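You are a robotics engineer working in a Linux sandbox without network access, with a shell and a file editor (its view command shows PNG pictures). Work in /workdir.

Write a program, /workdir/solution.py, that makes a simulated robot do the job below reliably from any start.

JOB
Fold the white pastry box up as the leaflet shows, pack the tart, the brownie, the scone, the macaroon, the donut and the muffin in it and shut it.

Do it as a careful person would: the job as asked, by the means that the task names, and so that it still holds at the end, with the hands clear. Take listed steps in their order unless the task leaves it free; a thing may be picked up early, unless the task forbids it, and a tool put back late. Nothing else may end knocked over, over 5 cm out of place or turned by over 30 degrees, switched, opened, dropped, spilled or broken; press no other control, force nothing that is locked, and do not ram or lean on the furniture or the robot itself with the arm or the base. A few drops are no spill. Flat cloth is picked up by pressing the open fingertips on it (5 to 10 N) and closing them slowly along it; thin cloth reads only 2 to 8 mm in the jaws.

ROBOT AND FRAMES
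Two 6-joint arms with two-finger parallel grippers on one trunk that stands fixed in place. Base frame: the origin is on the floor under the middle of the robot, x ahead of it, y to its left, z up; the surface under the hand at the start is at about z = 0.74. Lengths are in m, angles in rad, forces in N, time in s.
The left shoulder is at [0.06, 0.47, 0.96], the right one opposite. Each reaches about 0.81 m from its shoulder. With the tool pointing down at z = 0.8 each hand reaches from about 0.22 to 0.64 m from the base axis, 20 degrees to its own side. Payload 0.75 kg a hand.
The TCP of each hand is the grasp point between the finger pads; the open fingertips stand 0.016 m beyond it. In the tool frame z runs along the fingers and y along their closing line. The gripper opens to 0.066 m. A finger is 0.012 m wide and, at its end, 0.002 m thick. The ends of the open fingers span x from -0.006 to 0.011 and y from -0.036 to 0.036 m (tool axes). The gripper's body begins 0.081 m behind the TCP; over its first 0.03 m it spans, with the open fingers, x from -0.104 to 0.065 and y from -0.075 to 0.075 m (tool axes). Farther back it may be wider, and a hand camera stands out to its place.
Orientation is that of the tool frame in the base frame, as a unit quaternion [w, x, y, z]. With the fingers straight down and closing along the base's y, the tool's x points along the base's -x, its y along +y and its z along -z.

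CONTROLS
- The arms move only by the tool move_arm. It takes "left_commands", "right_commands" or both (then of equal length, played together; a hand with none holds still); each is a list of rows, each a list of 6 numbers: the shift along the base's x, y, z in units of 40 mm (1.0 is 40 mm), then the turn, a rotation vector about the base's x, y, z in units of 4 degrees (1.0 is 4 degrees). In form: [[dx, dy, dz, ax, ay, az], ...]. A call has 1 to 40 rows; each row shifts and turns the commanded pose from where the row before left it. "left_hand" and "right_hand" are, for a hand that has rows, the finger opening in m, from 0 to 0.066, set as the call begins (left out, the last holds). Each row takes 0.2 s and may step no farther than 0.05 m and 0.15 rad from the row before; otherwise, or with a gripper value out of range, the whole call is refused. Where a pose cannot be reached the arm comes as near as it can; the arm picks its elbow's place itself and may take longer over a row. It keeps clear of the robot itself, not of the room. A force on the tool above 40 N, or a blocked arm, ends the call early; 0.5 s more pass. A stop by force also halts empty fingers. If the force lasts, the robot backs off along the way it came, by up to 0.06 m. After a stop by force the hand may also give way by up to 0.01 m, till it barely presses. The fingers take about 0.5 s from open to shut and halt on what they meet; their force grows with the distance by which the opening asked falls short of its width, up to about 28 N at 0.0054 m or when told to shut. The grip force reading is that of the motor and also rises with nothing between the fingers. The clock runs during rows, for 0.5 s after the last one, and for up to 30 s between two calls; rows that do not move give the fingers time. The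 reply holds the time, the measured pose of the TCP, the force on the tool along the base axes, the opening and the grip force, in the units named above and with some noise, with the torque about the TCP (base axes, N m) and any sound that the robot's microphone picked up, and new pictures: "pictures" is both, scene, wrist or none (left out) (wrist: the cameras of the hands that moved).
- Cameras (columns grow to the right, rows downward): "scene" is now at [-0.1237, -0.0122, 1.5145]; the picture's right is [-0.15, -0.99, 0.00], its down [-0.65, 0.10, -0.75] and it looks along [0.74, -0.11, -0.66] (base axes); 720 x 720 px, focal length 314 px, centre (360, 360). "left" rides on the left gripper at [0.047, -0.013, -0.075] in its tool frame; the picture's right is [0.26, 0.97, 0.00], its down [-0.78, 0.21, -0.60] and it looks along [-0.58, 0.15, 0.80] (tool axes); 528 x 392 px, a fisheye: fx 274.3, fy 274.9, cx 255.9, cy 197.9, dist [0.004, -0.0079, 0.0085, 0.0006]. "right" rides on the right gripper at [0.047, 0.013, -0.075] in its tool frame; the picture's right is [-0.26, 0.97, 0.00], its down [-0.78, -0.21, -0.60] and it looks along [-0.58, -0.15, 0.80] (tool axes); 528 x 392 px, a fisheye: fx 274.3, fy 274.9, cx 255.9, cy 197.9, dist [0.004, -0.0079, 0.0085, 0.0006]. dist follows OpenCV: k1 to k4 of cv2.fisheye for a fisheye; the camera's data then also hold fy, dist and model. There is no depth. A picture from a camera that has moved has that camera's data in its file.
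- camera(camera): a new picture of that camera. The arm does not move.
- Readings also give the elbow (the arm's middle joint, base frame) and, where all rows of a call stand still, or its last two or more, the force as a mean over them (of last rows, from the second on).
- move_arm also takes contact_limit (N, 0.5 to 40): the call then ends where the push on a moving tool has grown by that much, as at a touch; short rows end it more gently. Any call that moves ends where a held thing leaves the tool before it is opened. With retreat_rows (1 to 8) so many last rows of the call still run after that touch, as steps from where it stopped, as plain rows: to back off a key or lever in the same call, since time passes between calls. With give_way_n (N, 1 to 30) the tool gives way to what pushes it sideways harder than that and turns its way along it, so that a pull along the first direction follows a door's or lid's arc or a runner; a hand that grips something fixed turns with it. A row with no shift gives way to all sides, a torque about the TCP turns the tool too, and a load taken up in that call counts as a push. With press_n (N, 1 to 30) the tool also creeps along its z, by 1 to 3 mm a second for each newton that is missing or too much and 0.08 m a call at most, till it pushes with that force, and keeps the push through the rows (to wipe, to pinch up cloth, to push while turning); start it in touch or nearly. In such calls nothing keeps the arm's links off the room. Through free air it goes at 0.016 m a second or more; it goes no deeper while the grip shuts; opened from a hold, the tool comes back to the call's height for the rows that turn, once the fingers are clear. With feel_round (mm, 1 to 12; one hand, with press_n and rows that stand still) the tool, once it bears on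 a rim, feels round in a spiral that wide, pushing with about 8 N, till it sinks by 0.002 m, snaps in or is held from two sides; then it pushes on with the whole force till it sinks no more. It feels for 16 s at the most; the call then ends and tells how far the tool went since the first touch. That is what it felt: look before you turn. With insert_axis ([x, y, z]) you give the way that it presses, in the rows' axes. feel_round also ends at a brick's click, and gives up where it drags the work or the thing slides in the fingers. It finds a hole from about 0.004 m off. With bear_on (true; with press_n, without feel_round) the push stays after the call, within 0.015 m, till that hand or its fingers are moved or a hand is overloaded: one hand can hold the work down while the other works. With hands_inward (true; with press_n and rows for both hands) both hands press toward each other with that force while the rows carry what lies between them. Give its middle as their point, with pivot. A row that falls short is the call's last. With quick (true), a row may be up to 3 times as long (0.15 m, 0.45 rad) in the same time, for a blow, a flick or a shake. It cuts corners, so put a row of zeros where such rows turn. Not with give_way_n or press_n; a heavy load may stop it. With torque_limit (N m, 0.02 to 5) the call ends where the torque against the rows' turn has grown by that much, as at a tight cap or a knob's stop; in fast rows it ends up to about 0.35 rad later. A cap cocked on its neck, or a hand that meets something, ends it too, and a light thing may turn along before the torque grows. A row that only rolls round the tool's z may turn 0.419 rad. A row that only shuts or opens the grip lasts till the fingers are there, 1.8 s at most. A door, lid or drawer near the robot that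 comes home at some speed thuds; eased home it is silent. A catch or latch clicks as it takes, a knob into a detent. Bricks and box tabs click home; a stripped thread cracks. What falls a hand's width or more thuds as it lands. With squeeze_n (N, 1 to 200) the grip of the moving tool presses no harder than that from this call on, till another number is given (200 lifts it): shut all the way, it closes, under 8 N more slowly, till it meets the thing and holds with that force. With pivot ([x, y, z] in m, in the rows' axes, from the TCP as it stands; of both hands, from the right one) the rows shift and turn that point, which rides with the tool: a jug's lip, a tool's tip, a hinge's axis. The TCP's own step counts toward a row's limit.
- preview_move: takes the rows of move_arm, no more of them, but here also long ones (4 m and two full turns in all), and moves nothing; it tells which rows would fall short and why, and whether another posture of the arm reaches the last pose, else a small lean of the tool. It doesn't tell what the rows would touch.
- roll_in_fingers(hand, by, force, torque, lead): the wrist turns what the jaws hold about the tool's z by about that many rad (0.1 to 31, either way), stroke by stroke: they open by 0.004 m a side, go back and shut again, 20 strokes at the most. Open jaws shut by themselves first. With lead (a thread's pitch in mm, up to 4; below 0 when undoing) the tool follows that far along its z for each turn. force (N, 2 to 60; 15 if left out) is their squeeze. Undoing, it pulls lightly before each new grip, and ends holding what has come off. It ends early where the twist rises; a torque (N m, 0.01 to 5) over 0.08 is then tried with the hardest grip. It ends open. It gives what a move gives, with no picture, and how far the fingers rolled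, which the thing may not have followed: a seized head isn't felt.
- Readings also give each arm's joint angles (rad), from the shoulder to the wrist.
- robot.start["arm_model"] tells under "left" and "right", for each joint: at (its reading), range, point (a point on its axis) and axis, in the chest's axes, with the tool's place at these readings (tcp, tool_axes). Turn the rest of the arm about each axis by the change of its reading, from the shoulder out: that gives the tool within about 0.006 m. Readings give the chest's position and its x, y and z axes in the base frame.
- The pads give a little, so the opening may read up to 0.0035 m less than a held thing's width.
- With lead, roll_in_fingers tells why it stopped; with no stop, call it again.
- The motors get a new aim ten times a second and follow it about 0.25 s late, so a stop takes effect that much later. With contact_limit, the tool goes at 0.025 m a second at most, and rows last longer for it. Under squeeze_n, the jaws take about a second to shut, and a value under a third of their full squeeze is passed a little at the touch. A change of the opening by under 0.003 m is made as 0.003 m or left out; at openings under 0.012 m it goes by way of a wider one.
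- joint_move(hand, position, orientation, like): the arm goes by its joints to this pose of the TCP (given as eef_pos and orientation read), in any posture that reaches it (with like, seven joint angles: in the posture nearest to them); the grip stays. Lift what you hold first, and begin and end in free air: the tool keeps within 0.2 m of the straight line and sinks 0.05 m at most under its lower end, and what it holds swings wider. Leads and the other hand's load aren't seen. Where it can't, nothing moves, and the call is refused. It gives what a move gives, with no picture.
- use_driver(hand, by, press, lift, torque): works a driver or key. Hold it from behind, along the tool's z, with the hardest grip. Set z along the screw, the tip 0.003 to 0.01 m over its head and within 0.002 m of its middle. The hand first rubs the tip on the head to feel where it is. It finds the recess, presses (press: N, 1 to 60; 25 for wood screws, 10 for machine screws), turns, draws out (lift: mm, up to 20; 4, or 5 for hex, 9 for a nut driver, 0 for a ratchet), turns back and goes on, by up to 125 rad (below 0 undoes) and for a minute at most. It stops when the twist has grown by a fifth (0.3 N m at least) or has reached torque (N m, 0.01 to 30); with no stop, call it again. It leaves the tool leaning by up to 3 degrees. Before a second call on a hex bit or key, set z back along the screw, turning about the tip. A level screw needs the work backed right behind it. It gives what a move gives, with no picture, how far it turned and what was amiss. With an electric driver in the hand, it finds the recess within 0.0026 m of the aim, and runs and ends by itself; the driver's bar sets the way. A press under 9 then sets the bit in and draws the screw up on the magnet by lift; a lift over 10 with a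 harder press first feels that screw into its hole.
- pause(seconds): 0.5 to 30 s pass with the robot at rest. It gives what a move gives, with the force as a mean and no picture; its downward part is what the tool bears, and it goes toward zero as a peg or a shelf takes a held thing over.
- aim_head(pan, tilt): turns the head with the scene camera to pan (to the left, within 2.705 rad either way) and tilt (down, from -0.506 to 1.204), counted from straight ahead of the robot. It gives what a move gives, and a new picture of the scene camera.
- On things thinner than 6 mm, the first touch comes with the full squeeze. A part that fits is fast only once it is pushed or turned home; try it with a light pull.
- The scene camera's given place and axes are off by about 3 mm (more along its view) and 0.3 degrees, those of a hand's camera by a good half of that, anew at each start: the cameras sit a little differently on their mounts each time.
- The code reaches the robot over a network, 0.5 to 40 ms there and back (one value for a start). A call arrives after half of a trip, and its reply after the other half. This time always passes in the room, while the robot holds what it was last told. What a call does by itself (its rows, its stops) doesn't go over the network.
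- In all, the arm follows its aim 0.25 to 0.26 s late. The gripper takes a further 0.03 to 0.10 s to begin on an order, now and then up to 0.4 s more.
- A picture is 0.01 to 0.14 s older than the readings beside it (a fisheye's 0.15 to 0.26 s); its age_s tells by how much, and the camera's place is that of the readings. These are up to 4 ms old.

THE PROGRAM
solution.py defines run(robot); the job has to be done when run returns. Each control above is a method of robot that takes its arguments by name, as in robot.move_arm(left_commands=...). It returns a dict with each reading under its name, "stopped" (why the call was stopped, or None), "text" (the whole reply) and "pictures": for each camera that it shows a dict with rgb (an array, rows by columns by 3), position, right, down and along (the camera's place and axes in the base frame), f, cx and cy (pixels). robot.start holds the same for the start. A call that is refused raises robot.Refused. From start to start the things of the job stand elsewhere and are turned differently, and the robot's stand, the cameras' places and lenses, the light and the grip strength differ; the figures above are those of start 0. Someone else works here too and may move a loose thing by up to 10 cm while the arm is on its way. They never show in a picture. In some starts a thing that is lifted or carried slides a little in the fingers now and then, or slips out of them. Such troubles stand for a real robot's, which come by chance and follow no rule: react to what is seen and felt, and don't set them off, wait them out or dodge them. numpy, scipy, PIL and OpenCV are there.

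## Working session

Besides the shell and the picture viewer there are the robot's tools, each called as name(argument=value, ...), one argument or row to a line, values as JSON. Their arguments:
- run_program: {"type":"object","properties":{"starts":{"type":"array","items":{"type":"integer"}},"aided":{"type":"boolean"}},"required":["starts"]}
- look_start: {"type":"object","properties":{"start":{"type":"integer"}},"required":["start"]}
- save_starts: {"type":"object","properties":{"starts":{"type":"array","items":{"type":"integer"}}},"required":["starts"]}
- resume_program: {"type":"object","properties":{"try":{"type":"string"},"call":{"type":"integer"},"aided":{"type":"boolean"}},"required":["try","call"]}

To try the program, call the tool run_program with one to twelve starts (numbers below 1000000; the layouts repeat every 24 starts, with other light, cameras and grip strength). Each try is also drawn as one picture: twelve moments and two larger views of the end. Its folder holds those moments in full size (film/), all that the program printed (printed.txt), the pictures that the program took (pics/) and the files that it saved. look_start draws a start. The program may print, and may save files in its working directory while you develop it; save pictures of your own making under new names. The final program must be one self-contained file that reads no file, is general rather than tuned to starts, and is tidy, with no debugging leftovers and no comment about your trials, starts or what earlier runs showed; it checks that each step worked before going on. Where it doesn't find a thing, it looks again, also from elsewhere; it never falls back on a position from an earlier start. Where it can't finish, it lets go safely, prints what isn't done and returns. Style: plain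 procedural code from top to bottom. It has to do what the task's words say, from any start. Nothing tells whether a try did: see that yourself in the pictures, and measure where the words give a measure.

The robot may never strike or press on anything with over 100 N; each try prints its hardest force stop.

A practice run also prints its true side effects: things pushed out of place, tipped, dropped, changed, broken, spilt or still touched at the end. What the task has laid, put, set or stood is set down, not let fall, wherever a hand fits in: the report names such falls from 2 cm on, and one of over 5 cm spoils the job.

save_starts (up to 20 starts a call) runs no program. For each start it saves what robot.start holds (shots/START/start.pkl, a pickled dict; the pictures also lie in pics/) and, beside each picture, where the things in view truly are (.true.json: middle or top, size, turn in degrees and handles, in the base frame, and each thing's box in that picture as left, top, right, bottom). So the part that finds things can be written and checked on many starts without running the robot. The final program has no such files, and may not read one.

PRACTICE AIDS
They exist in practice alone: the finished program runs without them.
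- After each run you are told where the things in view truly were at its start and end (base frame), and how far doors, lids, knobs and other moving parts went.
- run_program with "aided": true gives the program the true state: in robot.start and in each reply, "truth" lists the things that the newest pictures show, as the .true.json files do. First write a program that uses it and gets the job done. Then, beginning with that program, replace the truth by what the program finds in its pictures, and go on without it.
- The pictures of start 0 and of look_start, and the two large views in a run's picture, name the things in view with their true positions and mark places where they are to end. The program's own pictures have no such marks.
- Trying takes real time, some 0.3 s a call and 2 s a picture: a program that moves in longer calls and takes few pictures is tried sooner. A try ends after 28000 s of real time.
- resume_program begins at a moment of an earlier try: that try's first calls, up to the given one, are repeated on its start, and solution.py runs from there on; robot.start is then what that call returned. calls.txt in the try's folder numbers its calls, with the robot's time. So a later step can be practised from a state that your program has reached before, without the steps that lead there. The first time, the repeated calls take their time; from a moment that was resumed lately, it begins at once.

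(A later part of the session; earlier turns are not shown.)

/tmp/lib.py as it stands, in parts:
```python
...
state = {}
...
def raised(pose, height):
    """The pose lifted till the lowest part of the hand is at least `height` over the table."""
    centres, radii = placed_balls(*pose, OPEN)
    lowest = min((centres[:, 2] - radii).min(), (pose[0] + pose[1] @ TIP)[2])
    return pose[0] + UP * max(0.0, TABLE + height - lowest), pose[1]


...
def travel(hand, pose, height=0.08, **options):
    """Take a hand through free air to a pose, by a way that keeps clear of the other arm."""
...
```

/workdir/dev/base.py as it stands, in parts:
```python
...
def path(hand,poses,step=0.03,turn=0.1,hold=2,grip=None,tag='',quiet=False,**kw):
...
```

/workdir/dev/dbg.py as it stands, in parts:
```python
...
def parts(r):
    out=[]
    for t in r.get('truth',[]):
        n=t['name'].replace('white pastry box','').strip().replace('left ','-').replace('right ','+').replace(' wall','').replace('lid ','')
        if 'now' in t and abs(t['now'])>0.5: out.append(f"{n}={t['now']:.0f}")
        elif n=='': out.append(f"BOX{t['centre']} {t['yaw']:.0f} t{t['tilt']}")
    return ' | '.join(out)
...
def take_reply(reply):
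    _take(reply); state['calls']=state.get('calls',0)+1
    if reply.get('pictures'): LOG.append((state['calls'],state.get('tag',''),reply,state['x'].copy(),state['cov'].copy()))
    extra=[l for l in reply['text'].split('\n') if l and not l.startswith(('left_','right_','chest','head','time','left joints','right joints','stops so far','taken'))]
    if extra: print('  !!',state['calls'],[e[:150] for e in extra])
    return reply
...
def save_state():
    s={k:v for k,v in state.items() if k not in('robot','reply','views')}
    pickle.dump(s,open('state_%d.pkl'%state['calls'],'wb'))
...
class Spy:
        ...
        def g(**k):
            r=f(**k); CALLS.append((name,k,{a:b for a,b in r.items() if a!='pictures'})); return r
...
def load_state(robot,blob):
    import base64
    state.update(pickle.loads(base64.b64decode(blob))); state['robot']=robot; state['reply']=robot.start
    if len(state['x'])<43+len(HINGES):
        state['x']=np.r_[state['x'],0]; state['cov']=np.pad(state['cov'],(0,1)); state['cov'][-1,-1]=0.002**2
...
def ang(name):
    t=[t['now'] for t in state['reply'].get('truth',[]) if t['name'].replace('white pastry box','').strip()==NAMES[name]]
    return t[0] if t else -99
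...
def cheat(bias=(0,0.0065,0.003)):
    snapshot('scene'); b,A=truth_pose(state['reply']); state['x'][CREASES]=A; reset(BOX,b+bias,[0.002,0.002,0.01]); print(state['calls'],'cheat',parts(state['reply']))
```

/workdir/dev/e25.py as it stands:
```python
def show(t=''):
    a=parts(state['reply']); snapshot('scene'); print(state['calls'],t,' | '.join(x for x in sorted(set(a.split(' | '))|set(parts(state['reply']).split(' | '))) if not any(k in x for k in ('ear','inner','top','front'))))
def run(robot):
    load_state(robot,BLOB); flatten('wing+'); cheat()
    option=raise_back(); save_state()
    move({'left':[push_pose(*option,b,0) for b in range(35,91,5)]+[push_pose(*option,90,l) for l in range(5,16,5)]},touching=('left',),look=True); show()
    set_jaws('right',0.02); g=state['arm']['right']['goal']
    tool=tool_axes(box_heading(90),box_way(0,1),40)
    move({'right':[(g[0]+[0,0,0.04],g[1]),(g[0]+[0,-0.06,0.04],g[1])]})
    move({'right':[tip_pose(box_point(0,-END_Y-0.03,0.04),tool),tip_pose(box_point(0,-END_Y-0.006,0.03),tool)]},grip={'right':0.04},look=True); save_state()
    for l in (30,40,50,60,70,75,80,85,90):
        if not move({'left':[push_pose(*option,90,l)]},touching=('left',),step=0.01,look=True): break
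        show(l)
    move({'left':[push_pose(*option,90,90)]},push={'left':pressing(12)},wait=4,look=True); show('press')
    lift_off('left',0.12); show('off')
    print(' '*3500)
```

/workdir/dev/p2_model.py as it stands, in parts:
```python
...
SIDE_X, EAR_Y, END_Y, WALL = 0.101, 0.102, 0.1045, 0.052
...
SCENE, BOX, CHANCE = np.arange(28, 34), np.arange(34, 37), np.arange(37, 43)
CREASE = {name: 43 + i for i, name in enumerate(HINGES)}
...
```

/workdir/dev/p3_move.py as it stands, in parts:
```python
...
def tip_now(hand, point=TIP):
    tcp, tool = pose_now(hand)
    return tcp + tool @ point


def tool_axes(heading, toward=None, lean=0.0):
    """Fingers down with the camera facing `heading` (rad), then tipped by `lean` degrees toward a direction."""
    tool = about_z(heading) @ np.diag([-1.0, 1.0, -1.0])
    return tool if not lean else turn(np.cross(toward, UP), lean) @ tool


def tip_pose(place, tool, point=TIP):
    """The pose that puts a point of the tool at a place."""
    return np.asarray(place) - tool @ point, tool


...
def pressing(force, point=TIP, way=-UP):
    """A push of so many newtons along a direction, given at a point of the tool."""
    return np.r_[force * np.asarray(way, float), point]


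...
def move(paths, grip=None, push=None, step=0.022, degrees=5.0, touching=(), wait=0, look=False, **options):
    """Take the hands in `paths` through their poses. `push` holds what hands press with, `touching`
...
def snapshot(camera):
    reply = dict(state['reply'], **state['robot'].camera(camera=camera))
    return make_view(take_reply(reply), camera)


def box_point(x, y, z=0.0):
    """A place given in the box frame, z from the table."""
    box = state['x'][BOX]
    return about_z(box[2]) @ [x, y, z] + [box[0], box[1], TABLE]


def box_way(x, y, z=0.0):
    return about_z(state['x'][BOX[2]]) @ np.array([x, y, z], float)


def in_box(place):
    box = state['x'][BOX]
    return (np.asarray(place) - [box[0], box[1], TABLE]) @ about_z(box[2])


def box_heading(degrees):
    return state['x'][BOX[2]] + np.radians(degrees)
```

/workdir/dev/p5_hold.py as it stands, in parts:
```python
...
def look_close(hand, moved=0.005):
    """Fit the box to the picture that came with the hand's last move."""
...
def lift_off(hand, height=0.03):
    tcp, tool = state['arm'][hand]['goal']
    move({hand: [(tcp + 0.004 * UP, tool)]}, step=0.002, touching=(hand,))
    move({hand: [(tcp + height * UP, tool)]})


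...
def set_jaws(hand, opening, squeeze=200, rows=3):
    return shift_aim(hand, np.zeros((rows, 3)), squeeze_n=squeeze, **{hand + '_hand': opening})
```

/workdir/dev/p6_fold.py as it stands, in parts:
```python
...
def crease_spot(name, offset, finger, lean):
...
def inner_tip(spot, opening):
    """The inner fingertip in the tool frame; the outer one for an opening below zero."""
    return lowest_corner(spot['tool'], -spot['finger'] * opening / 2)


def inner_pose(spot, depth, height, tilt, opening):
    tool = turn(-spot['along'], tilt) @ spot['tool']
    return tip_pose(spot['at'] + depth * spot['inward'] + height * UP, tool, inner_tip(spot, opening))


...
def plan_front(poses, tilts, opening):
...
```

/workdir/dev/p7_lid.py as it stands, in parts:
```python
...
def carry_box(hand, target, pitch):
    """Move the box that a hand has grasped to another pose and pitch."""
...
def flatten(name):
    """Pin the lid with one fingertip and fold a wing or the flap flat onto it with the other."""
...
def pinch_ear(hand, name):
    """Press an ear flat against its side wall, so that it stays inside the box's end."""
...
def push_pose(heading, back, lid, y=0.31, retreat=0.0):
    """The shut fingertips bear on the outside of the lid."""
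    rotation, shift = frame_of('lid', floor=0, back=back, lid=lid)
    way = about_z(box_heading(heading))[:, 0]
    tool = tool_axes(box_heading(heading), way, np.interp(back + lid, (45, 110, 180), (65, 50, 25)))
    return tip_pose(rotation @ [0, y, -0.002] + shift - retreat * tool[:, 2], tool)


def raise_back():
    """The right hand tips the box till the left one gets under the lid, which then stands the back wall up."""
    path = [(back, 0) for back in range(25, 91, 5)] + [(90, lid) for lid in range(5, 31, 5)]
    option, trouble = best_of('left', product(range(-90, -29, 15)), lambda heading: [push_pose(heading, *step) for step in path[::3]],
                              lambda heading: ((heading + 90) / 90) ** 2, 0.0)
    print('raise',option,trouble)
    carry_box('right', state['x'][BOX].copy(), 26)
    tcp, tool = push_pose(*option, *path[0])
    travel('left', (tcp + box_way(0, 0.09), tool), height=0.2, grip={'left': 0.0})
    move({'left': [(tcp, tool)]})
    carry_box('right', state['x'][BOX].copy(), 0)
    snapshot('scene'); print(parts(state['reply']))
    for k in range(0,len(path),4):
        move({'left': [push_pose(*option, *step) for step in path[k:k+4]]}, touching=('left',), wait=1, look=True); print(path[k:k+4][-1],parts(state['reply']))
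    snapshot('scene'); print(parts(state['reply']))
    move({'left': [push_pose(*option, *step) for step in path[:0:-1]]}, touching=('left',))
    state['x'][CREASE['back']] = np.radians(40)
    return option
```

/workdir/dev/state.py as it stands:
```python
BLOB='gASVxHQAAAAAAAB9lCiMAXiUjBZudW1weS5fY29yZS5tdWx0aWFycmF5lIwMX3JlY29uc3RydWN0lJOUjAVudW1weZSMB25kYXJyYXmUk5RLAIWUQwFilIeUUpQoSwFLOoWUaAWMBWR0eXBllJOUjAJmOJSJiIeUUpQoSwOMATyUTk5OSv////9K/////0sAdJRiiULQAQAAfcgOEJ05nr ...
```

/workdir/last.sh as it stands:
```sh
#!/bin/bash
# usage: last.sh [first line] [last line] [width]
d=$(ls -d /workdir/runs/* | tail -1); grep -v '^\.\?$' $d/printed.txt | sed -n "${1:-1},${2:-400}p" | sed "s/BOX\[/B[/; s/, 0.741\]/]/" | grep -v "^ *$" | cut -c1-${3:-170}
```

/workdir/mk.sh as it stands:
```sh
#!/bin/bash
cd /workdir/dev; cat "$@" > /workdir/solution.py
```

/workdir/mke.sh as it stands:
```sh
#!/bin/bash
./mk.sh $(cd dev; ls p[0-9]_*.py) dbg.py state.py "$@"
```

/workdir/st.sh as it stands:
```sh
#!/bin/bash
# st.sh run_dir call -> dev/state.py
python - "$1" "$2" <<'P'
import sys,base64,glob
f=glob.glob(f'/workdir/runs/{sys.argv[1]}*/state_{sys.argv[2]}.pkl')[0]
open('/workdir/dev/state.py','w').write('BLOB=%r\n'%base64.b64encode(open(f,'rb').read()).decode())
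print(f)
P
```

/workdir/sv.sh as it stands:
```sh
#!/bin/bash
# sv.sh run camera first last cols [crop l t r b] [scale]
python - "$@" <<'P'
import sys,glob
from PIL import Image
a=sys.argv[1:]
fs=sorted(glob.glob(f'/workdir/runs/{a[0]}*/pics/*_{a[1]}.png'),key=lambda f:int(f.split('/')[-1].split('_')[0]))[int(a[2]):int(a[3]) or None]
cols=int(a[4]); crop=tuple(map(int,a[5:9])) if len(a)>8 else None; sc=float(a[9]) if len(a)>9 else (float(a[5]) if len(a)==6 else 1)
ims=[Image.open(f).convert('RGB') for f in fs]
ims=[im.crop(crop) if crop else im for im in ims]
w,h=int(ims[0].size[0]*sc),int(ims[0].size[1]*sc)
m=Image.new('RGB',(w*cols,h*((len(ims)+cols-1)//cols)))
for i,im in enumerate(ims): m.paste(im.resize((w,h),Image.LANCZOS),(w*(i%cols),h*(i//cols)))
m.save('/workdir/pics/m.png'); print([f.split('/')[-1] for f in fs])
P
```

resume_program(
  try="066_start5",
  call=400,
  aided=true,
)

```text
start 5: the program ran to its end; ended at 741 s after 56 calls; force stops 2, the hardest at 43 N; side effects: tart box inner is still touched; tart box right dust is still touched; tart box right side is still touched; picture: runs/070_start5/film.png
truly, at the start (base frame, m): white pastry box middle [0.415, 0.226, 0.741], turned -4.0 degrees; tart middle [0.314, -0.241, 0.751], turned -155.0 degrees; white pastry box inside top [0.415, 0.227, 0.742], turned -4.0 degrees; brownie middle [0.333, -0.323, 0.751], turned -35.0 degrees; scone middle [0.337, -0.135, 0.753], turned -80.0 degrees; macaroon middle [0.547, -0.065, 0.754], turned -7.0 degrees; donut middle [0.428, -0.306, 0.75], turned 150.0 degrees; muffin middle [0.493, -0.182, 0.755], turned 65.0 degrees; white pastry box left front ear middle [0.28, 0.103, 0.741], turned to -0.0 degrees (shut 90.0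, open 0.0); white pastry box front wall middle [0.406, 0.095, 0.741], turned to -0.0 degrees (shut 90.0, open 0.0); white pastry box wall top middle [0.405, 0.067, 0.741], turned to -0.0 degrees (shut 90.0, open 0.0); white pastry box inner wall middle [0.403, 0.039, 0.741], turned to -0.0 degrees (shut 90.0, open 0.0); white pastry box left side middle [0.288, 0.234, 0.741], turned to 0.0 degrees (shut 90.0, open 0.0); white pastry box right front ear middle [0.533, 0.086, 0.741], turned to -0.0 degrees (shut 90.0, open 0.0); white pastry box right side middle [0.542, 0.217, 0.741], turned to 0.0 degrees (shut 90.0, open 0.0); white pastry box left back ear middle [0.298, 0.364, 0.741], turned to 0.0 degrees (shut 90.0, open 0.0)
truly, at the end (base frame, m): white pastry box middle [0.321, 0.018, 0.869], turned 24.0 degrees; tart middle [0.314, -0.241, 0.751], turned -155.0 degrees; white pastry box inside top [0.322, 0.017, 0.87], turned 24.0 degrees; brownie middle [0.333, -0.323, 0.751], turned -35.0 degrees; scone middle [0.337, -0.135, 0.753], turned -80.0 degrees; macaroon middle [0.547, -0.065, 0.754], turned -7.0 degrees; donut middle [0.428, -0.306, 0.75], turned 150.0 degrees; muffin middle [0.493, -0.182, 0.755], turned 65.0 degrees; white pastry box right lid wing middle [0.4, 0.097, 0.917], turned to 65.1 degrees (shut 90.0, open 0.0); white pastry box wall top middle [0.342, -0.011, 0.759], turned to 83.4 degrees (shut 90.0, open 0.0); white pastry box right side middle [0.425, 0.036, 0.871], turned to 88.8 degrees (shut 90.0, open 0.0); white pastry box inner wall middle [0.331, 0.011, 0.766], turned to 95.7 degrees (shut 90.0, open 0.0); white pastry box front wall middle [0.331, 0.013, 0.761], turned to 89.5 degrees (shut 90.0, open 0.0); white pastry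 box right back ear middle [0.401, 0.007, 0.968], turned to 92.5 degrees (shut 90.0, open 0.0); white pastry box lid middle [0.311, 0.035, 0.913], turned to -140.0 degrees (shut 90.0, open 0.0); white pastry box lid flap middle [0.304, 0.064, 0.817], turned to 97.8 degrees (shut 90.0, open 0.0)
truly, parts that move: white pastry box left front ear turns from 90 (shut) to 0 (open) degrees: -0 at the start, -0 to 90 on the way, 89.6 at the end; white pastry box front wall turns from 90 (shut) to 0 (open) degrees: -0 at the start, -0 to 90.5 on the way, 89.5 at the end; white pastry box wall top turns from 90 (shut) to 0 (open) degrees: -0 at the start, -0 to 88.5 on the way, 83.4 at the end; white pastry box inner wall turns from 90 (shut) to 0 (open) degrees: -0 at the start, -0 to 96.1 on the way, 95.7 at the end; white pastry box left side turns from 90 (shut) to 0 (open) degrees: 0 at the start, 0 to 90.1 on the way, 90.1 at the end; white pastry box right front ear turns from 90 (shut) to 0 (open) degrees: -0 at the start, -0 to 89.6 on the way, 89.6 at the end; white pastry box right side turns from 90 (shut) to 0 (open) degrees: 0 at the start, 0 to 91.2 on the way, 88.8 at the end; white pastry box left back ear turns from 90 (shut) to 0 (open) degrees: 0 at the start, 0 to 0 on the way, 0 at the end
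```

```bash
cd /workdir && ./last.sh | cut -c1-200; ./sv.sh 070 scene -12 0 6 230 240 430 430 1.5
```

```text
flatten wing+ (0.0, 1, -20) 0.10048828573248958
   look 34 0.62 step [2.1 1.7 9.8] vs truth [ 2.3  8.1 10.6]
pin(D52.7 z0.7/4.1 w65.9 f0)
held(D55.9 z1.2/6.2 w19.4 f0 A=171.1)
(D44.5 z68.9/69.0 w65.9 f0 A=99.9)
416 cheat B[0.402, 0.132] 0 t0 | -front ear=90 | inner=92 | front=90 | wall top=88 | +wing=100 | -side=90 | flap=99
raise (-90,) 0.655736339007403
  !! 418 ['stopped in row 21 (left hand): the arm was blocked; the commanded pose is now the measured one']
B[0.362, 0.204, 0.813] 15 t17 | -front ear=90 | +wing=75 | inner=92 | front=90 | wall top=88 | lid=-124 | -side=90 | flap=98
(40, 0) B[0.358, 0.2, 0.832] 14 t27 | -front ear=90 | +wing=72 | inner=92 | front=90 | wall top=88 | -side=90 | lid=-140 | +back ear=95
(60, 0) B[0.354, 0.181, 0.86] 11 t46 | -front ear=90 | +wing=74 | inner=92 | front=90 | wall top=88 | lid=-140 | -side=90 | +back ear=95
(80, 0) B[0.344, 0.16, 0.882] 7 t63 | +wing=73 | -front ear=90 | inner=92 | front=90 | wall top=88 | -side=90 | lid=-140 | +back ear=95
(90, 10) B[0.342, 0.145, 0.885] 1 t72 | +wing=74 | -front ear=90 | inner=93 | front=90 | wall top=88 | -side=90 | lid=-140 | +back ear=95
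  !! 426 ['stopped in row 6 (left hand): the force on the tool passed its limit at 40 N (the readings are from after the stop); the commanded pose is now the mea']
(90, 30) B[0.359, 0.14, 0.877] -5 t71 | +wing=82 | -front ear=90 | inner=93 | front=90 | wall top=87 | lid=-140 | -side=90 | +back ear=95
B[0.359, 0.141, 0.877] -5 t71 | +wing=82 | -front ear=90 | inner=93 | front=90 | wall top=87 | lid=-140 | -side=90 | +back ear=95
  !! 429 ['stopped in row 10 (right hand): the held thing left the tool; the commanded pose is now the measured one']
430  +wing=77 | -side=90 | B[0.331, 0.145, 0.857] 9 t78 | flap=98 | lid=-119
435 30 +side=91 | +wing=86 | -side=90 | B[0.321, 0.062, 0.848] 6 t89 | back=-4 | flap=98 | lid=-130
437 40 +side=91 | +wing=85 | B[0.32, 0.058, 0.848] 7 t91 | back=-6 | flap=98 | lid=-140
439 50 +side=91 | +wing=82 | B[0.32, 0.043, 0.854] 9 t100 | back=-48 | flap=98 | lid=-120
441 60 +side=91 | +wing=82 | B[0.32, 0.037, 0.856] 10 t104 | back=-75 | flap=98 | lid=-105
443 70 +side=91 | +wing=81 | B[0.32, 0.037, 0.856] 10 t104 | flap=98 | lid=-90
445 75 +side=90 | +wing=80 | B[0.319, 0.035, 0.856] 12 t104 | flap=98 | lid=-79
447 80 +side=89 | +wing=81 | B[0.319, 0.036, 0.858] 11 t104 | flap=98 | lid=-69
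449 85 +side=89 | +wing=82 | B[0.322, 0.036, 0.858] 9 t104 | flap=114 | lid=-70
451 90 +side=89 | +wing=82 | B[0.324, 0.036, 0.858] 8 t105 | flap=116 | lid=-70
453 press +side=89 | +wing=82 | B[0.324, 0.036, 0.858] 8 t105 | flap=137 | lid=-69
  !! 454 ['stopped in row 2 (left hand): the force on the tool passed its limit at 43 N (the readings are from after the stop); the commanded pose is now the mea']
456 off +side=89 | +wing=65 | B[0.321, 0.018, 0.869] 24 t99 | flap=98 | lid=-140
['498_scene.png', '503_scene.png', '505_scene.png', '507_scene.png', '509_scene.png', '511_scene.png', '513_scene.png', '515_scene.png', '517_scene.png', '519_scene.png', '521_scene.png', '524_scene.png']
```

View /workdir/pics/m.png

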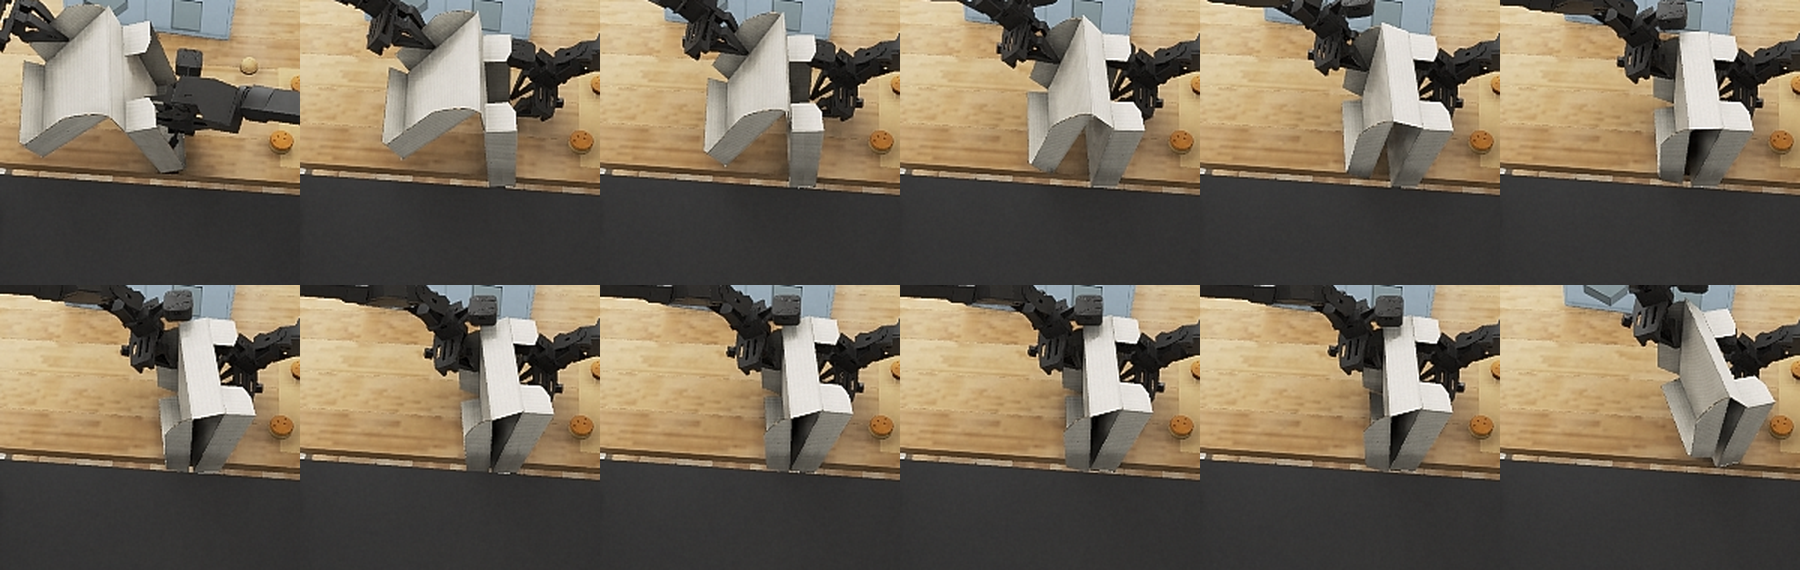

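```bash
cd /workdir && python - <<'E'
s=open('/workdir/dev/p7_lid.py').read()
s=s.replace("""    carry_box('right', state['x'][BOX].copy(), 26)
    tcp, tool = push_pose(*option, *path[0])
    travel('left', (tcp + box_way(0, 0.09), tool), height=0.2, grip={'left': 0.0})
""","""    tcp, tool = push_pose(*option, *path[0])
    travel('left', (tcp + box_way(0, 0.1), tool), height=0.09, grip={'left': 0.0})
    carry_box('right', state['x'][BOX].copy(), 26)
""")
open('/workdir/dev/p7_lid.py','w').write(s)
E
sed -i "s/flatten('wing+'); cheat()/flatten('wing+'); cheat(); save_state()/" dev/e25.py; ./mke.sh e25.py
```

```text
(no output)
```

resume_program(
  try="066_start5",
  call=400,
  aided=true,
)

```text
start 5: the program ran to its end; ended at 740 s after 56 calls; force stops 0; side effects: none; picture: runs/071_start5/film.png
truly, at the start (base frame, m): white pastry box middle [0.415, 0.226, 0.741], turned -4.0 degrees; tart middle [0.314, -0.241, 0.751], turned -155.0 degrees; white pastry box inside top [0.415, 0.227, 0.742], turned -4.0 degrees; brownie middle [0.333, -0.323, 0.751], turned -35.0 degrees; scone middle [0.337, -0.135, 0.753], turned -80.0 degrees; macaroon middle [0.547, -0.065, 0.754], turned -7.0 degrees; donut middle [0.428, -0.306, 0.75], turned 150.0 degrees; muffin middle [0.493, -0.182, 0.755], turned 65.0 degrees; white pastry box left front ear middle [0.28, 0.103, 0.741], turned to -0.0 degrees (shut 90.0, open 0.0); white pastry box front wall middle [0.406, 0.095, 0.741], turned to -0.0 degrees (shut 90.0, open 0.0); white pastry box wall top middle [0.405, 0.067, 0.741], turned to -0.0 degrees (shut 90.0, open 0.0); white pastry box inner wall middle [0.403, 0.039, 0.741], turned to -0.0 degrees (shut 90.0, open 0.0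); white pastry box left side middle [0.288, 0.234, 0.741], turned to 0.0 degrees (shut 90.0, open 0.0); white pastry box right front ear middle [0.533, 0.086, 0.741], turned to -0.0 degrees (shut 90.0, open 0.0); white pastry box right side middle [0.542, 0.217, 0.741], turned to 0.0 degrees (shut 90.0, open 0.0); white pastry box left back ear middle [0.298, 0.364, 0.741], turned to 0.0 degrees (shut 90.0, open 0.0)
truly, at the end (base frame, m): white pastry box middle [0.401, 0.132, 0.741], turned 0.0 degrees; tart middle [0.314, -0.241, 0.751], turned -155.0 degrees; white pastry box inside top [0.401, 0.134, 0.742], turned 0.0 degrees; brownie middle [0.333, -0.323, 0.751], turned -35.0 degrees; scone middle [0.337, -0.135, 0.753], turned -80.0 degrees; donut middle [0.428, -0.306, 0.75], turned 150.0 degrees; muffin middle [0.493, -0.182, 0.755], turned 65.0 degrees; white pastry box wall top middle [0.4, 0.03, 0.793], turned to 88.5 degrees (shut 90.0, open 0.0); white pastry box front wall middle [0.4, 0.028, 0.767], turned to 89.5 degrees (shut 90.0, open 0.0); white pastry box inner wall middle [0.4, 0.033, 0.768], turned to 90.7 degrees (shut 90.0, open 0.0); white pastry box lid flap middle [0.4, 0.056, 0.868], turned to 98.6 degrees (shut 90.0, open 0.0); white pastry box lid middle [0.401, 0.153, 0.841], turned to 66.3 degrees (shut 90.0, open 0.0); white pastry box right lid wing middle [0.495, 0.139, 0.825], turned to 99.6 degrees (shut 90.0, open 0.0); white pastry box left lid wing middle [0.305, 0.14, 0.824], turned to 93.9 degrees (shut 90.0, open 0.0); white pastry box right side middle [0.501, 0.132, 0.767], turned to 91.2 degrees (shut 90.0, open 0.0); white pastry box left side middle [0.3, 0.133, 0.767], turned to 90.1 degrees (shut 90.0, open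 0.0)
truly, parts that move: white pastry box left front ear turns from 90 (shut) to 0 (open) degrees: -0 at the start, -0 to 89.8 on the way, 89.6 at the end; white pastry box front wall turns from 90 (shut) to 0 (open) degrees: -0 at the start, -0 to 90.3 on the way, 89.5 at the end; white pastry box wall top turns from 90 (shut) to 0 (open) degrees: -0 at the start, -0 to 89.4 on the way, 88.5 at the end; white pastry box inner wall turns from 90 (shut) to 0 (open) degrees: -0 at the start, -0 to 92.1 on the way, 90.7 at the end; white pastry box left side turns from 90 (shut) to 0 (open) degrees: 0 at the start, 0 to 90.1 on the way, 90.1 at the end; white pastry box right front ear turns from 90 (shut) to 0 (open) degrees: -0 at the start, -0 to 89.6 on the way, 89.6 at the end; white pastry box right side turns from 90 (shut) to 0 (open) degrees: 0 at the start, 0 to 91.2 on the way, 91.2 at the end; white pastry box left back ear turns from 90 (shut) to 0 (open) degrees: 0 at the start, 0 to 0 on the way, 0 at the end
```

```bash
cd /workdir && ./last.sh | cut -c1-200; ./sv.sh 071 scene -12 0 6 230 240 430 430 1.5
```

```text
flatten wing+ (0.0, 1, -20) 0.10048828573248958
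   look 35 0.66 step [ 2.3  1.4 10.1] vs truth [ 2.5  7.8 10.9]
pin(D52.5 z0.6/3.9 w65.9 f0)
held(D55.7 z1.4/6.3 w19.2 f0 A=171.1)
(D44.6 z69.0/68.8 w65.9 f0 A=99.9)
416 cheat B[0.402, 0.132] 0 t0 | -front ear=90 | inner=92 | front=90 | wall top=88 | +wing=100 | -side=90 | flap=99
raise (-90,) 0.6546894849153695
B[0.401, 0.134, 0.745] 0 t2 | -front ear=90 | flap=99 | inner=91 | front=90 | wall top=89 | lid=13 | -side=90 | +wing=100
(40, 0) B[0.4, 0.134, 0.745] 0 t2 | -front ear=90 | flap=99 | inner=91 | front=90 | wall top=89 | lid=14 | -side=90 | +wing=100
(60, 0) B[0.4, 0.135, 0.745] 0 t2 | -front ear=90 | flap=99 | lid=13 | inner=91 | front=90 | wall top=89 | -side=90 | +wing=100
(80, 0) B[0.4, 0.135, 0.744] 0 t1 | -front ear=90 | flap=99 | lid=12 | inner=91 | front=90 | wall top=89 | -side=90 | +wing=100
(90, 10) B[0.401, 0.135, 0.743] 0 t1 | -front ear=90 | flap=99 | lid=11 | inner=91 | front=90 | wall top=89 | -side=90 | +wing=100
(90, 30) B[0.4, 0.135, 0.743] 0 t1 | -front ear=90 | lid=31 | flap=99 | inner=91 | front=90 | wall top=89 | -side=90 | +wing=100
B[0.4, 0.135, 0.743] 0 t1 | -front ear=90 | lid=31 | flap=99 | inner=91 | front=90 | wall top=89 | -side=90 | +wing=100
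430  +wing=100 | -side=90 | B[0.4, 0.134] 0 t0 | flap=99 | lid=20
435 30 +side=91 | +wing=100 | -side=90 | -wing=94 | B[0.401, 0.131] 0 t0 | back=91 | flap=99 | lid=30
437 40 +side=91 | +wing=100 | -side=90 | -wing=94 | B[0.401, 0.132, 0.742] 0 t0 | back=91 | flap=99 | lid=40
439 50 +side=91 | +wing=100 | -side=90 | -wing=94 | B[0.402, 0.131] 0 t0 | back=91 | flap=99 | lid=50
441 60 +side=91 | +wing=100 | -side=90 | -wing=94 | B[0.402, 0.132] 0 t0 | back=91 | flap=99 | lid=60
443 70 +side=91 | +wing=100 | -side=90 | -wing=94 | B[0.402, 0.132] 0 t0 | back=91 | flap=99 | lid=70
445 75 +side=91 | +wing=100 | -side=90 | -wing=94 | B[0.402, 0.132] 0 t0 | back=91 | flap=99 | lid=76
447 80 +side=91 | +wing=100 | -side=90 | -wing=94 | B[0.402, 0.132] 0 t0 | back=91 | flap=99 | lid=81
449 85 +side=91 | +wing=100 | -side=90 | -wing=94 | B[0.402, 0.132] 0 t0 | back=91 | flap=99 | lid=86
451 90 +side=91 | +wing=100 | -side=90 | -wing=94 | back=91 | flap=99 | lid=90
453 press +side=91 | +wing=100 | -side=90 | -wing=94 | back=90 | flap=98 | lid=92
456 off +side=91 | +wing=100 | -side=90 | -wing=94 | B[0.401, 0.132] 0 t0 | back=85 | flap=99 | lid=66
['498_scene.png', '503_scene.png', '505_scene.png', '507_scene.png', '509_scene.png', '511_scene.png', '513_scene.png', '515_scene.png', '517_scene.png', '519_scene.png', '521_scene.png', '524_scene.png']
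```

View /workdir/pics/m.png

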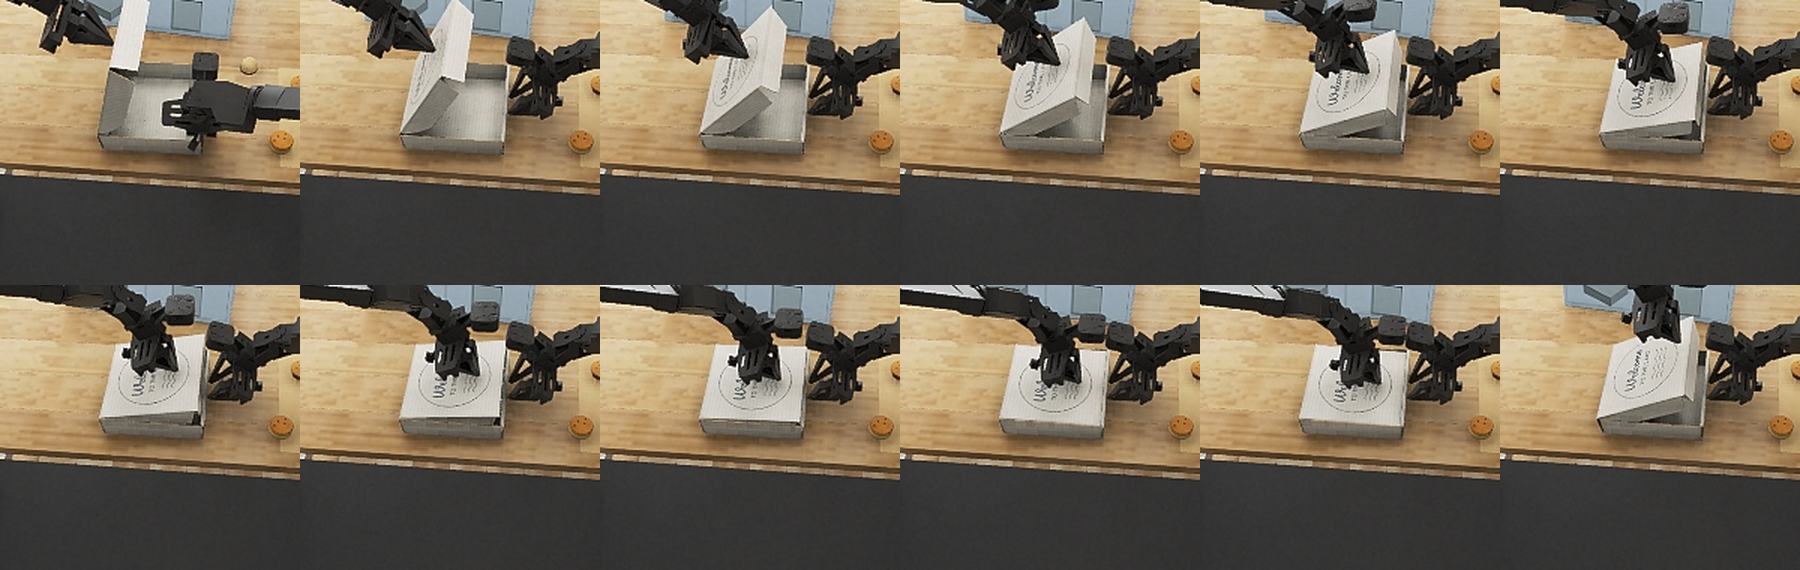

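```bash
cd /workdir && ls runs/071_start5/*.pkl
./st.sh 071 433; cat > dev/e26.py <<'E'
def show(t=''):
    snapshot('scene'); print(state['calls'],t,ang('back'),ang('lid'))
def run(robot):
    load_state(robot,BLOB); option=(-90,)
    move({'left':[push_pose(*option,90,l) for l in range(20,61,5)]},touching=('left',))
    for hold in (0,10,30,90):
        move({'left':[push_pose(*option,90,l) for l in range(60,92,5)]},touching=('left',),step=0.01)
        move({'left':[push_pose(*option,90,92)]},push={'left':pressing(10)},wait=1)
        for k in range(0,hold,30): take_reply(robot.pause(seconds=min(hold,30)))
        show('held %d'%hold)
        move({'left':[push_pose(*option,90,l) for l in range(88,50,-2)]},touching=('left',),step=0.01); show('off')
    take_reply(robot.pause(seconds=30)); show('later')
    print(' '*3500)
E
./mke.sh e26.py
```

```text
runs/071_start5/state_416.pkl
runs/071_start5/state_428.pkl
runs/071_start5/state_433.pkl
/workdir/runs/071_start5/state_433.pkl
```

resume_program(
  try="071_start5",
  call=433,
  aided=true,
)

```text
start 5: the program ran to its end; ended at 925 s after 28 calls; force stops 0; side effects: none; picture: runs/072_start5/film.png
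truly, at the start (base frame, m): white pastry box middle [0.415, 0.226, 0.741], turned -4.0 degrees; tart middle [0.314, -0.241, 0.751], turned -155.0 degrees; white pastry box inside top [0.415, 0.227, 0.742], turned -4.0 degrees; brownie middle [0.333, -0.323, 0.751], turned -35.0 degrees; scone middle [0.337, -0.135, 0.753], turned -80.0 degrees; macaroon middle [0.547, -0.065, 0.754], turned -7.0 degrees; donut middle [0.428, -0.306, 0.75], turned 150.0 degrees; muffin middle [0.493, -0.182, 0.755], turned 65.0 degrees; white pastry box left front ear middle [0.28, 0.103, 0.741], turned to -0.0 degrees (shut 90.0, open 0.0); white pastry box front wall middle [0.406, 0.095, 0.741], turned to -0.0 degrees (shut 90.0, open 0.0); white pastry box wall top middle [0.405, 0.067, 0.741], turned to -0.0 degrees (shut 90.0, open 0.0); white pastry box inner wall middle [0.403, 0.039, 0.741], turned to -0.0 degrees (shut 90.0, open 0.0); white pastry box left side middle [0.288, 0.234, 0.741], turned to 0.0 degrees (shut 90.0, open 0.0); white pastry box right front ear middle [0.533, 0.086, 0.741], turned to -0.0 degrees (shut 90.0, open 0.0); white pastry box right side middle [0.542, 0.217, 0.741], turned to 0.0 degrees (shut 90.0, open 0.0); white pastry box left back ear middle [0.298, 0.364, 0.741], turned to 0.0 degrees (shut 90.0, open 0.0)
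truly, at the end (base frame, m): white pastry box middle [0.393, 0.137, 0.741], turned 1.0 degrees; tart middle [0.314, -0.241, 0.751], turned -155.0 degrees; brownie middle [0.333, -0.323, 0.751], turned -35.0 degrees; scone middle [0.337, -0.135, 0.753], turned -80.0 degrees; macaroon middle [0.547, -0.065, 0.754], turned -7.0 degrees; donut middle [0.428, -0.306, 0.75], turned 150.0 degrees; muffin middle [0.493, -0.182, 0.755], turned 65.0 degrees; white pastry box front wall middle [0.395, 0.032, 0.767], turned to 89.5 degrees (shut 90.0, open 0.0); white pastry box wall top middle [0.395, 0.034, 0.793], turned to 88.5 degrees (shut 90.0, open 0.0); white pastry box inner wall middle [0.395, 0.037, 0.768], turned to 90.7 degrees (shut 90.0, open 0.0); white pastry box right front ear middle [0.467, 0.036, 0.766], turned to 89.6 degrees (shut 90.0, open 0.0); white pastry box lid middle [0.393, 0.152, 0.832], turned to 71.2 degrees (shut 90.0, open 0.0); white pastry box lid flap middle [0.395, 0.054, 0.85], turned to 98.8 degrees (shut 90.0, open 0.0); white pastry box right lid wing middle [0.487, 0.142, 0.815], turned to 99.5 degrees (shut 90.0, open 0.0); white pastry box left lid wing middle [0.296, 0.138, 0.814], turned to 92.0 degrees (shut 90.0, open 0.0); white pastry box right side middle [0.494, 0.139, 0.767], turned to 91.2 degrees (shut 90.0, open 0.0)
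truly, parts that move: white pastry box left front ear turns from 90 (shut) to 0 (open) degrees: -0 at the start, -0 to 89.8 on the way, 89.6 at the end; white pastry box front wall turns from 90 (shut) to 0 (open) degrees: -0 at the start, -0 to 90.3 on the way, 89.5 at the end; white pastry box wall top turns from 90 (shut) to 0 (open) degrees: -0 at the start, -0 to 89.4 on the way, 88.5 at the end; white pastry box inner wall turns from 90 (shut) to 0 (open) degrees: -0 at the start, -0 to 92.1 on the way, 90.7 at the end; white pastry box left side turns from 90 (shut) to 0 (open) degrees: 0 at the start, 0 to 90.1 on the way, 90.1 at the end; white pastry box right front ear turns from 90 (shut) to 0 (open) degrees: -0 at the start, -0 to 89.6 on the way, 89.6 at the end; white pastry box right side turns from 90 (shut) to 0 (open) degrees: 0 at the start, 0 to 91.2 on the way, 91.2 at the end; white pastry box left back ear turns from 90 (shut) to 0 (open) degrees: 0 at the start, 0 to 0 on the way, 0 at the end
```

```bash
cd /workdir && ./last.sh | cut -c1-200
```

```text
437 held 0 -99 91.2
439 off -99 62.7
443 held 10 -99 91.4
445 off -99 70.3
449 held 30 -99 91.5
451 off -99 70.9
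457 held 90 -99 91.5
459 off -99 71.2
461 later -99 71.2
```

```bash
cd /workdir
./st.sh 060 310; cat >> dev/p7_lid.py <<'E'


def backstop_pose(end, gap, lean=40):
    """The open fingertips stand outside the front wall (end -1) or the back wall (end 1)."""
    return tip_pose(box_point(0, end * (END_Y + 0.004 + gap), 0.032), tool_axes(box_heading(-90 * end), box_way(0, -end), lean))


TUCK_PATH = ((0.027, 0.125), (0.027, 0.108), (0.058, 0.099), (0.058, 0.077), (0.03, 0.081), (0.03, 0.052))
TUCK_TILT, TUCK_OPENING = -25, 0.046


def tuck_flap():
    option, _ = plan_front(lambda spot, tilt: [inner_pose(spot, *step, tilt, TUCK_OPENING) for step in TUCK_PATH], (TUCK_TILT,), TUCK_OPENING)
    spot = crease_spot('front', *option)
    lift_off('right', 0.04)
    move({'right': [inner_pose(spot, -0.03, 0.125, TUCK_TILT, TUCK_OPENING)]}, grip={'right': TUCK_OPENING}, look=True)
    state['x'][[CREASE['back'], CREASE['lid']]] = np.radians([90, 73])
    look_close('right')
    spot = crease_spot('front', *option)
    poses = [inner_pose(spot, *step, TUCK_TILT, TUCK_OPENING) for step in TUCK_PATH]
    move({'right': poses[:2]}, step=0.01, touching=('right',)); show('on lid')
    lift_off('left', 0.04)
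    move({'left': [raised(backstop_pose(1, 0.02), 0.1), backstop_pose(1, 0.02), backstop_pose(1, 0.0)]}, grip={'left': 0.04}); show('backed'); save_state()
    for pose in poses[2:]:
        move({'right': [pose]}, step=0.005, touching=('right',), look=True); show(str(in_box(tip_now('right',inner_tip(spot,-TUCK_OPENING)))*1000))
    move({'right': [pose]}, push={'right': pressing(12, inner_tip(spot, TUCK_OPENING))}, wait=30, look=True); show('pressed')
    move({'right': [poses[-2], poses[0]]}, step=0.004, touching=('right',), look=True); show('off')
    move({'left': [backstop_pose(1, 0.04), raised(backstop_pose(1, 0.04), 0.1)]},look=True); show('clear')
E
cat > dev/e27.py <<'E'
def show(t=''):
    a=parts(state['reply']); snapshot('scene'); print(state['calls'],t,' | '.join(x for x in sorted(set(a.split(' | '))|set(parts(state['reply']).split(' | '))) if not any(k in x for k in ('ear','inner','top','front','side'))))
def run(robot):
    load_state(robot,BLOB); cheat()
    for name in ('back ear-','back ear+'): pinch_ear('left',name)
    for name in ('wing-','wing+'): flatten(name)
    cheat(); save_state()
    option=raise_back(); save_state()
    move({'left':[push_pose(*option,b,0,0.28) for b in range(35,91,5)]+[push_pose(*option,90,l,0.28) for l in range(5,16,5)]},touching=('left',),look=True); show()
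    set_jaws('right',0.02); g=state['arm']['right']['goal']
    move({'right':[(g[0]+[0,0,0.04],g[1]),(g[0]+[0,-0.06,0.04],g[1])]})
    move({'right':[backstop_pose(-1,0.02),backstop_pose(-1,0.0)]},grip={'right':0.04},look=True)
    move({'left':[push_pose(*option,90,l,0.27) for l in range(23,74,5)]},touching=('left',),step=0.01,look=True); show('73'); save_state()
    tuck_flap()
    take_reply(robot.pause(seconds=20)); show('later')
    print(' '*3500)
E
grep -n "lower\|carry\|set_jaws" dev/e22.py | head; ./mke.sh e27.py
```

```text
/workdir/runs/060_start5/state_310.pkl
```

```bash
cd /workdir && tail -25 runs/060_start5/solution.py | cut -c1-220; ls runs/060_start5/*.pkl
```

```text
    v=snapshot('scene'); state['x'][CREASES]=truth_pose(state['reply'])[1]
    loosen(BOX,[moved,moved,4*moved]); f=fit_view(v,(8,5,3,2,2)); accept(v)
    print(state['calls'],tag,parts(state['reply']),'fit %d %.2f'%f,truth_error())
def shift(hand,target):
    target=np.array(target)
    for k in range(3):
        d=np.r_[target[:2]-state['x'][BOX[:2]],0.1*(target[2]-state['x'][BOX[2]])]
        if np.abs(d).max()<0.012: break
        hold(hand,plan_hold(hand,[(0,0),(0,0.03)])[0],10); slide_box(hand,target); lift_off(hand,0.07); see()

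def resync():
    for h in HANDS:
        state['arm'][h]['trim'][:]=0; state['arm'][h]['doubt']=np.tile(np.diag([0.004 ** 2, 0.002 ** 2]), (6, 1, 1)); state['arm'][h]['doubt'][1, 1, 1] = 0.004 ** 2
        forget_aim(h); fix_aim(h)
        g=state['arm'][h]['goal']
        for d in (0.02,0.005,0.02): move({h:[(g[0]+d*UP+[d/2,0,0],g[1])]})
BLOB='gASVgHQAAAAAAAB9lCiMAXiUjBZudW1weS5fY29yZS5tdWx0aWFycmF5lIwMX3JlY29uc3RydWN0lJOUjAVudW1weZSMB25kYXJyYXmUk5RLAIWUQwFilIeUUpQoSwFLOoWUaAWMBWR0eXBllJOUjAJmOJSJiIeUUpQoSwOMATyUTk5OSv////9K/////0sAdJRiiULQAQAASzuWePxKnr
def run(robot):
    load_state(robot,BLOB)
    option=pitch_box(25); carry_box('right',(0.388,0.152,0.07),25); look_over(0.01,('floor','back'))
    save_state()
    for n in ('wing-','wing+'): spin_wing(n); look_over(0.01,('floor','back',n))
    swing_flap(); look_over(0.01,('floor','back','flap')); save_state()
    carry_box('right',(0.40,0.152,0.0),0); reset([CREASE['back']], 0, 0.002); look_over(); save_state()
    print(' '*3500)
runs/060_start5/state_281.pkl
runs/060_start5/state_308.pkl
runs/060_start5/state_310.pkl
```

resume_program(
  try="060_start5",
  call=310,
  aided=true,
)

```text
start 5: the program ran to its end; ended at 718 s after 100 calls; force stops 0; side effects: none; picture: runs/073_start5/film.png
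truly, at the start (base frame, m): white pastry box middle [0.415, 0.226, 0.741], turned -4.0 degrees; tart middle [0.314, -0.241, 0.751], turned -155.0 degrees; white pastry box inside top [0.415, 0.227, 0.742], turned -4.0 degrees; brownie middle [0.333, -0.323, 0.751], turned -35.0 degrees; scone middle [0.337, -0.135, 0.753], turned -80.0 degrees; macaroon middle [0.547, -0.065, 0.754], turned -7.0 degrees; donut middle [0.428, -0.306, 0.75], turned 150.0 degrees; muffin middle [0.493, -0.182, 0.755], turned 65.0 degrees; white pastry box left front ear middle [0.28, 0.103, 0.741], turned to -0.0 degrees (shut 90.0, open 0.0); white pastry box front wall middle [0.406, 0.095, 0.741], turned to -0.0 degrees (shut 90.0, open 0.0); white pastry box wall top middle [0.405, 0.067, 0.741], turned to -0.0 degrees (shut 90.0, open 0.0); white pastry box inner wall middle [0.403, 0.039, 0.741], turned to -0.0 degrees (shut 90.0, open 0.0); white pastry box left side middle [0.288, 0.234, 0.741], turned to 0.0 degrees (shut 90.0, open 0.0); white pastry box right front ear middle [0.533, 0.086, 0.741], turned to -0.0 degrees (shut 90.0, open 0.0); white pastry box right side middle [0.542, 0.217, 0.741], turned to 0.0 degrees (shut 90.0, open 0.0); white pastry box left back ear middle [0.298, 0.364, 0.741], turned to 0.0 degrees (shut 90.0, open 0.0)
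truly, at the end (base frame, m): white pastry box middle [0.394, 0.137, 0.741], turned -2.0 degrees; tart middle [0.314, -0.241, 0.751], turned -155.0 degrees; brownie middle [0.333, -0.323, 0.751], turned -35.0 degrees; scone middle [0.337, -0.135, 0.753], turned -80.0 degrees; donut middle [0.428, -0.306, 0.75], turned 150.0 degrees; muffin middle [0.493, -0.182, 0.755], turned 65.0 degrees; white pastry box wall top middle [0.39, 0.035, 0.793], turned to 88.0 degrees (shut 90.0, open 0.0); white pastry box lid flap middle [0.39, 0.041, 0.791], turned to 91.1 degrees (shut 90.0, open 0.0); white pastry box back wall middle [0.398, 0.243, 0.767], turned to 87.4 degrees (shut 90.0, open 0.0); white pastry box front wall middle [0.39, 0.033, 0.767], turned to 89.5 degrees (shut 90.0, open 0.0); white pastry box lid middle [0.394, 0.144, 0.803], turned to 86.8 degrees (shut 90.0, open 0.0); white pastry box left lid wing middle [0.297, 0.141, 0.783], turned to 92.4 degrees (shut 90.0, open 0.0); white pastry box right lid wing middle [0.489, 0.134, 0.783], turned to 95.4 degrees (shut 90.0, open 0.0); white pastry box left side middle [0.293, 0.141, 0.767], turned to 89.7 degrees (shut 90.0, open 0.0); white pastry box right side middle [0.494, 0.133, 0.767], turned to 91.2 degrees (shut 90.0, open 0.0); leaflet middle [0.745, 0.186, 0.873], turned -95.0 degrees
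truly, parts that move: white pastry box left front ear turns from 90 (shut) to 0 (open) degrees: -0 at the start, -0 to 89.9 on the way, 89.6 at the end; white pastry box front wall turns from 90 (shut) to 0 (open) degrees: -0 at the start, -0 to 90.6 on the way, 89.5 at the end; white pastry box wall top turns from 90 (shut) to 0 (open) degrees: -0 at the start, -0 to 88.8 on the way, 88 at the end; white pastry box inner wall turns from 90 (shut) to 0 (open) degrees: -0 at the start, -0 to 92.7 on the way, 91.3 at the end; white pastry box left side turns from 90 (shut) to 0 (open) degrees: 0 at the start, 0 to 90.4 on the way, 89.7 at the end; white pastry box right front ear turns from 90 (shut) to 0 (open) degrees: -0 at the start, -0 to 89.6 on the way, 89.6 at the end; white pastry box right side turns from 90 (shut) to 0 (open) degrees: 0 at the start, 0 to 91.3 on the way, 91.2 at the end; white pastry box left back ear turns from 90 (shut) to 0 (open) degrees: 0 at the start, 0 to 172 on the way, 95.8 at the end
```

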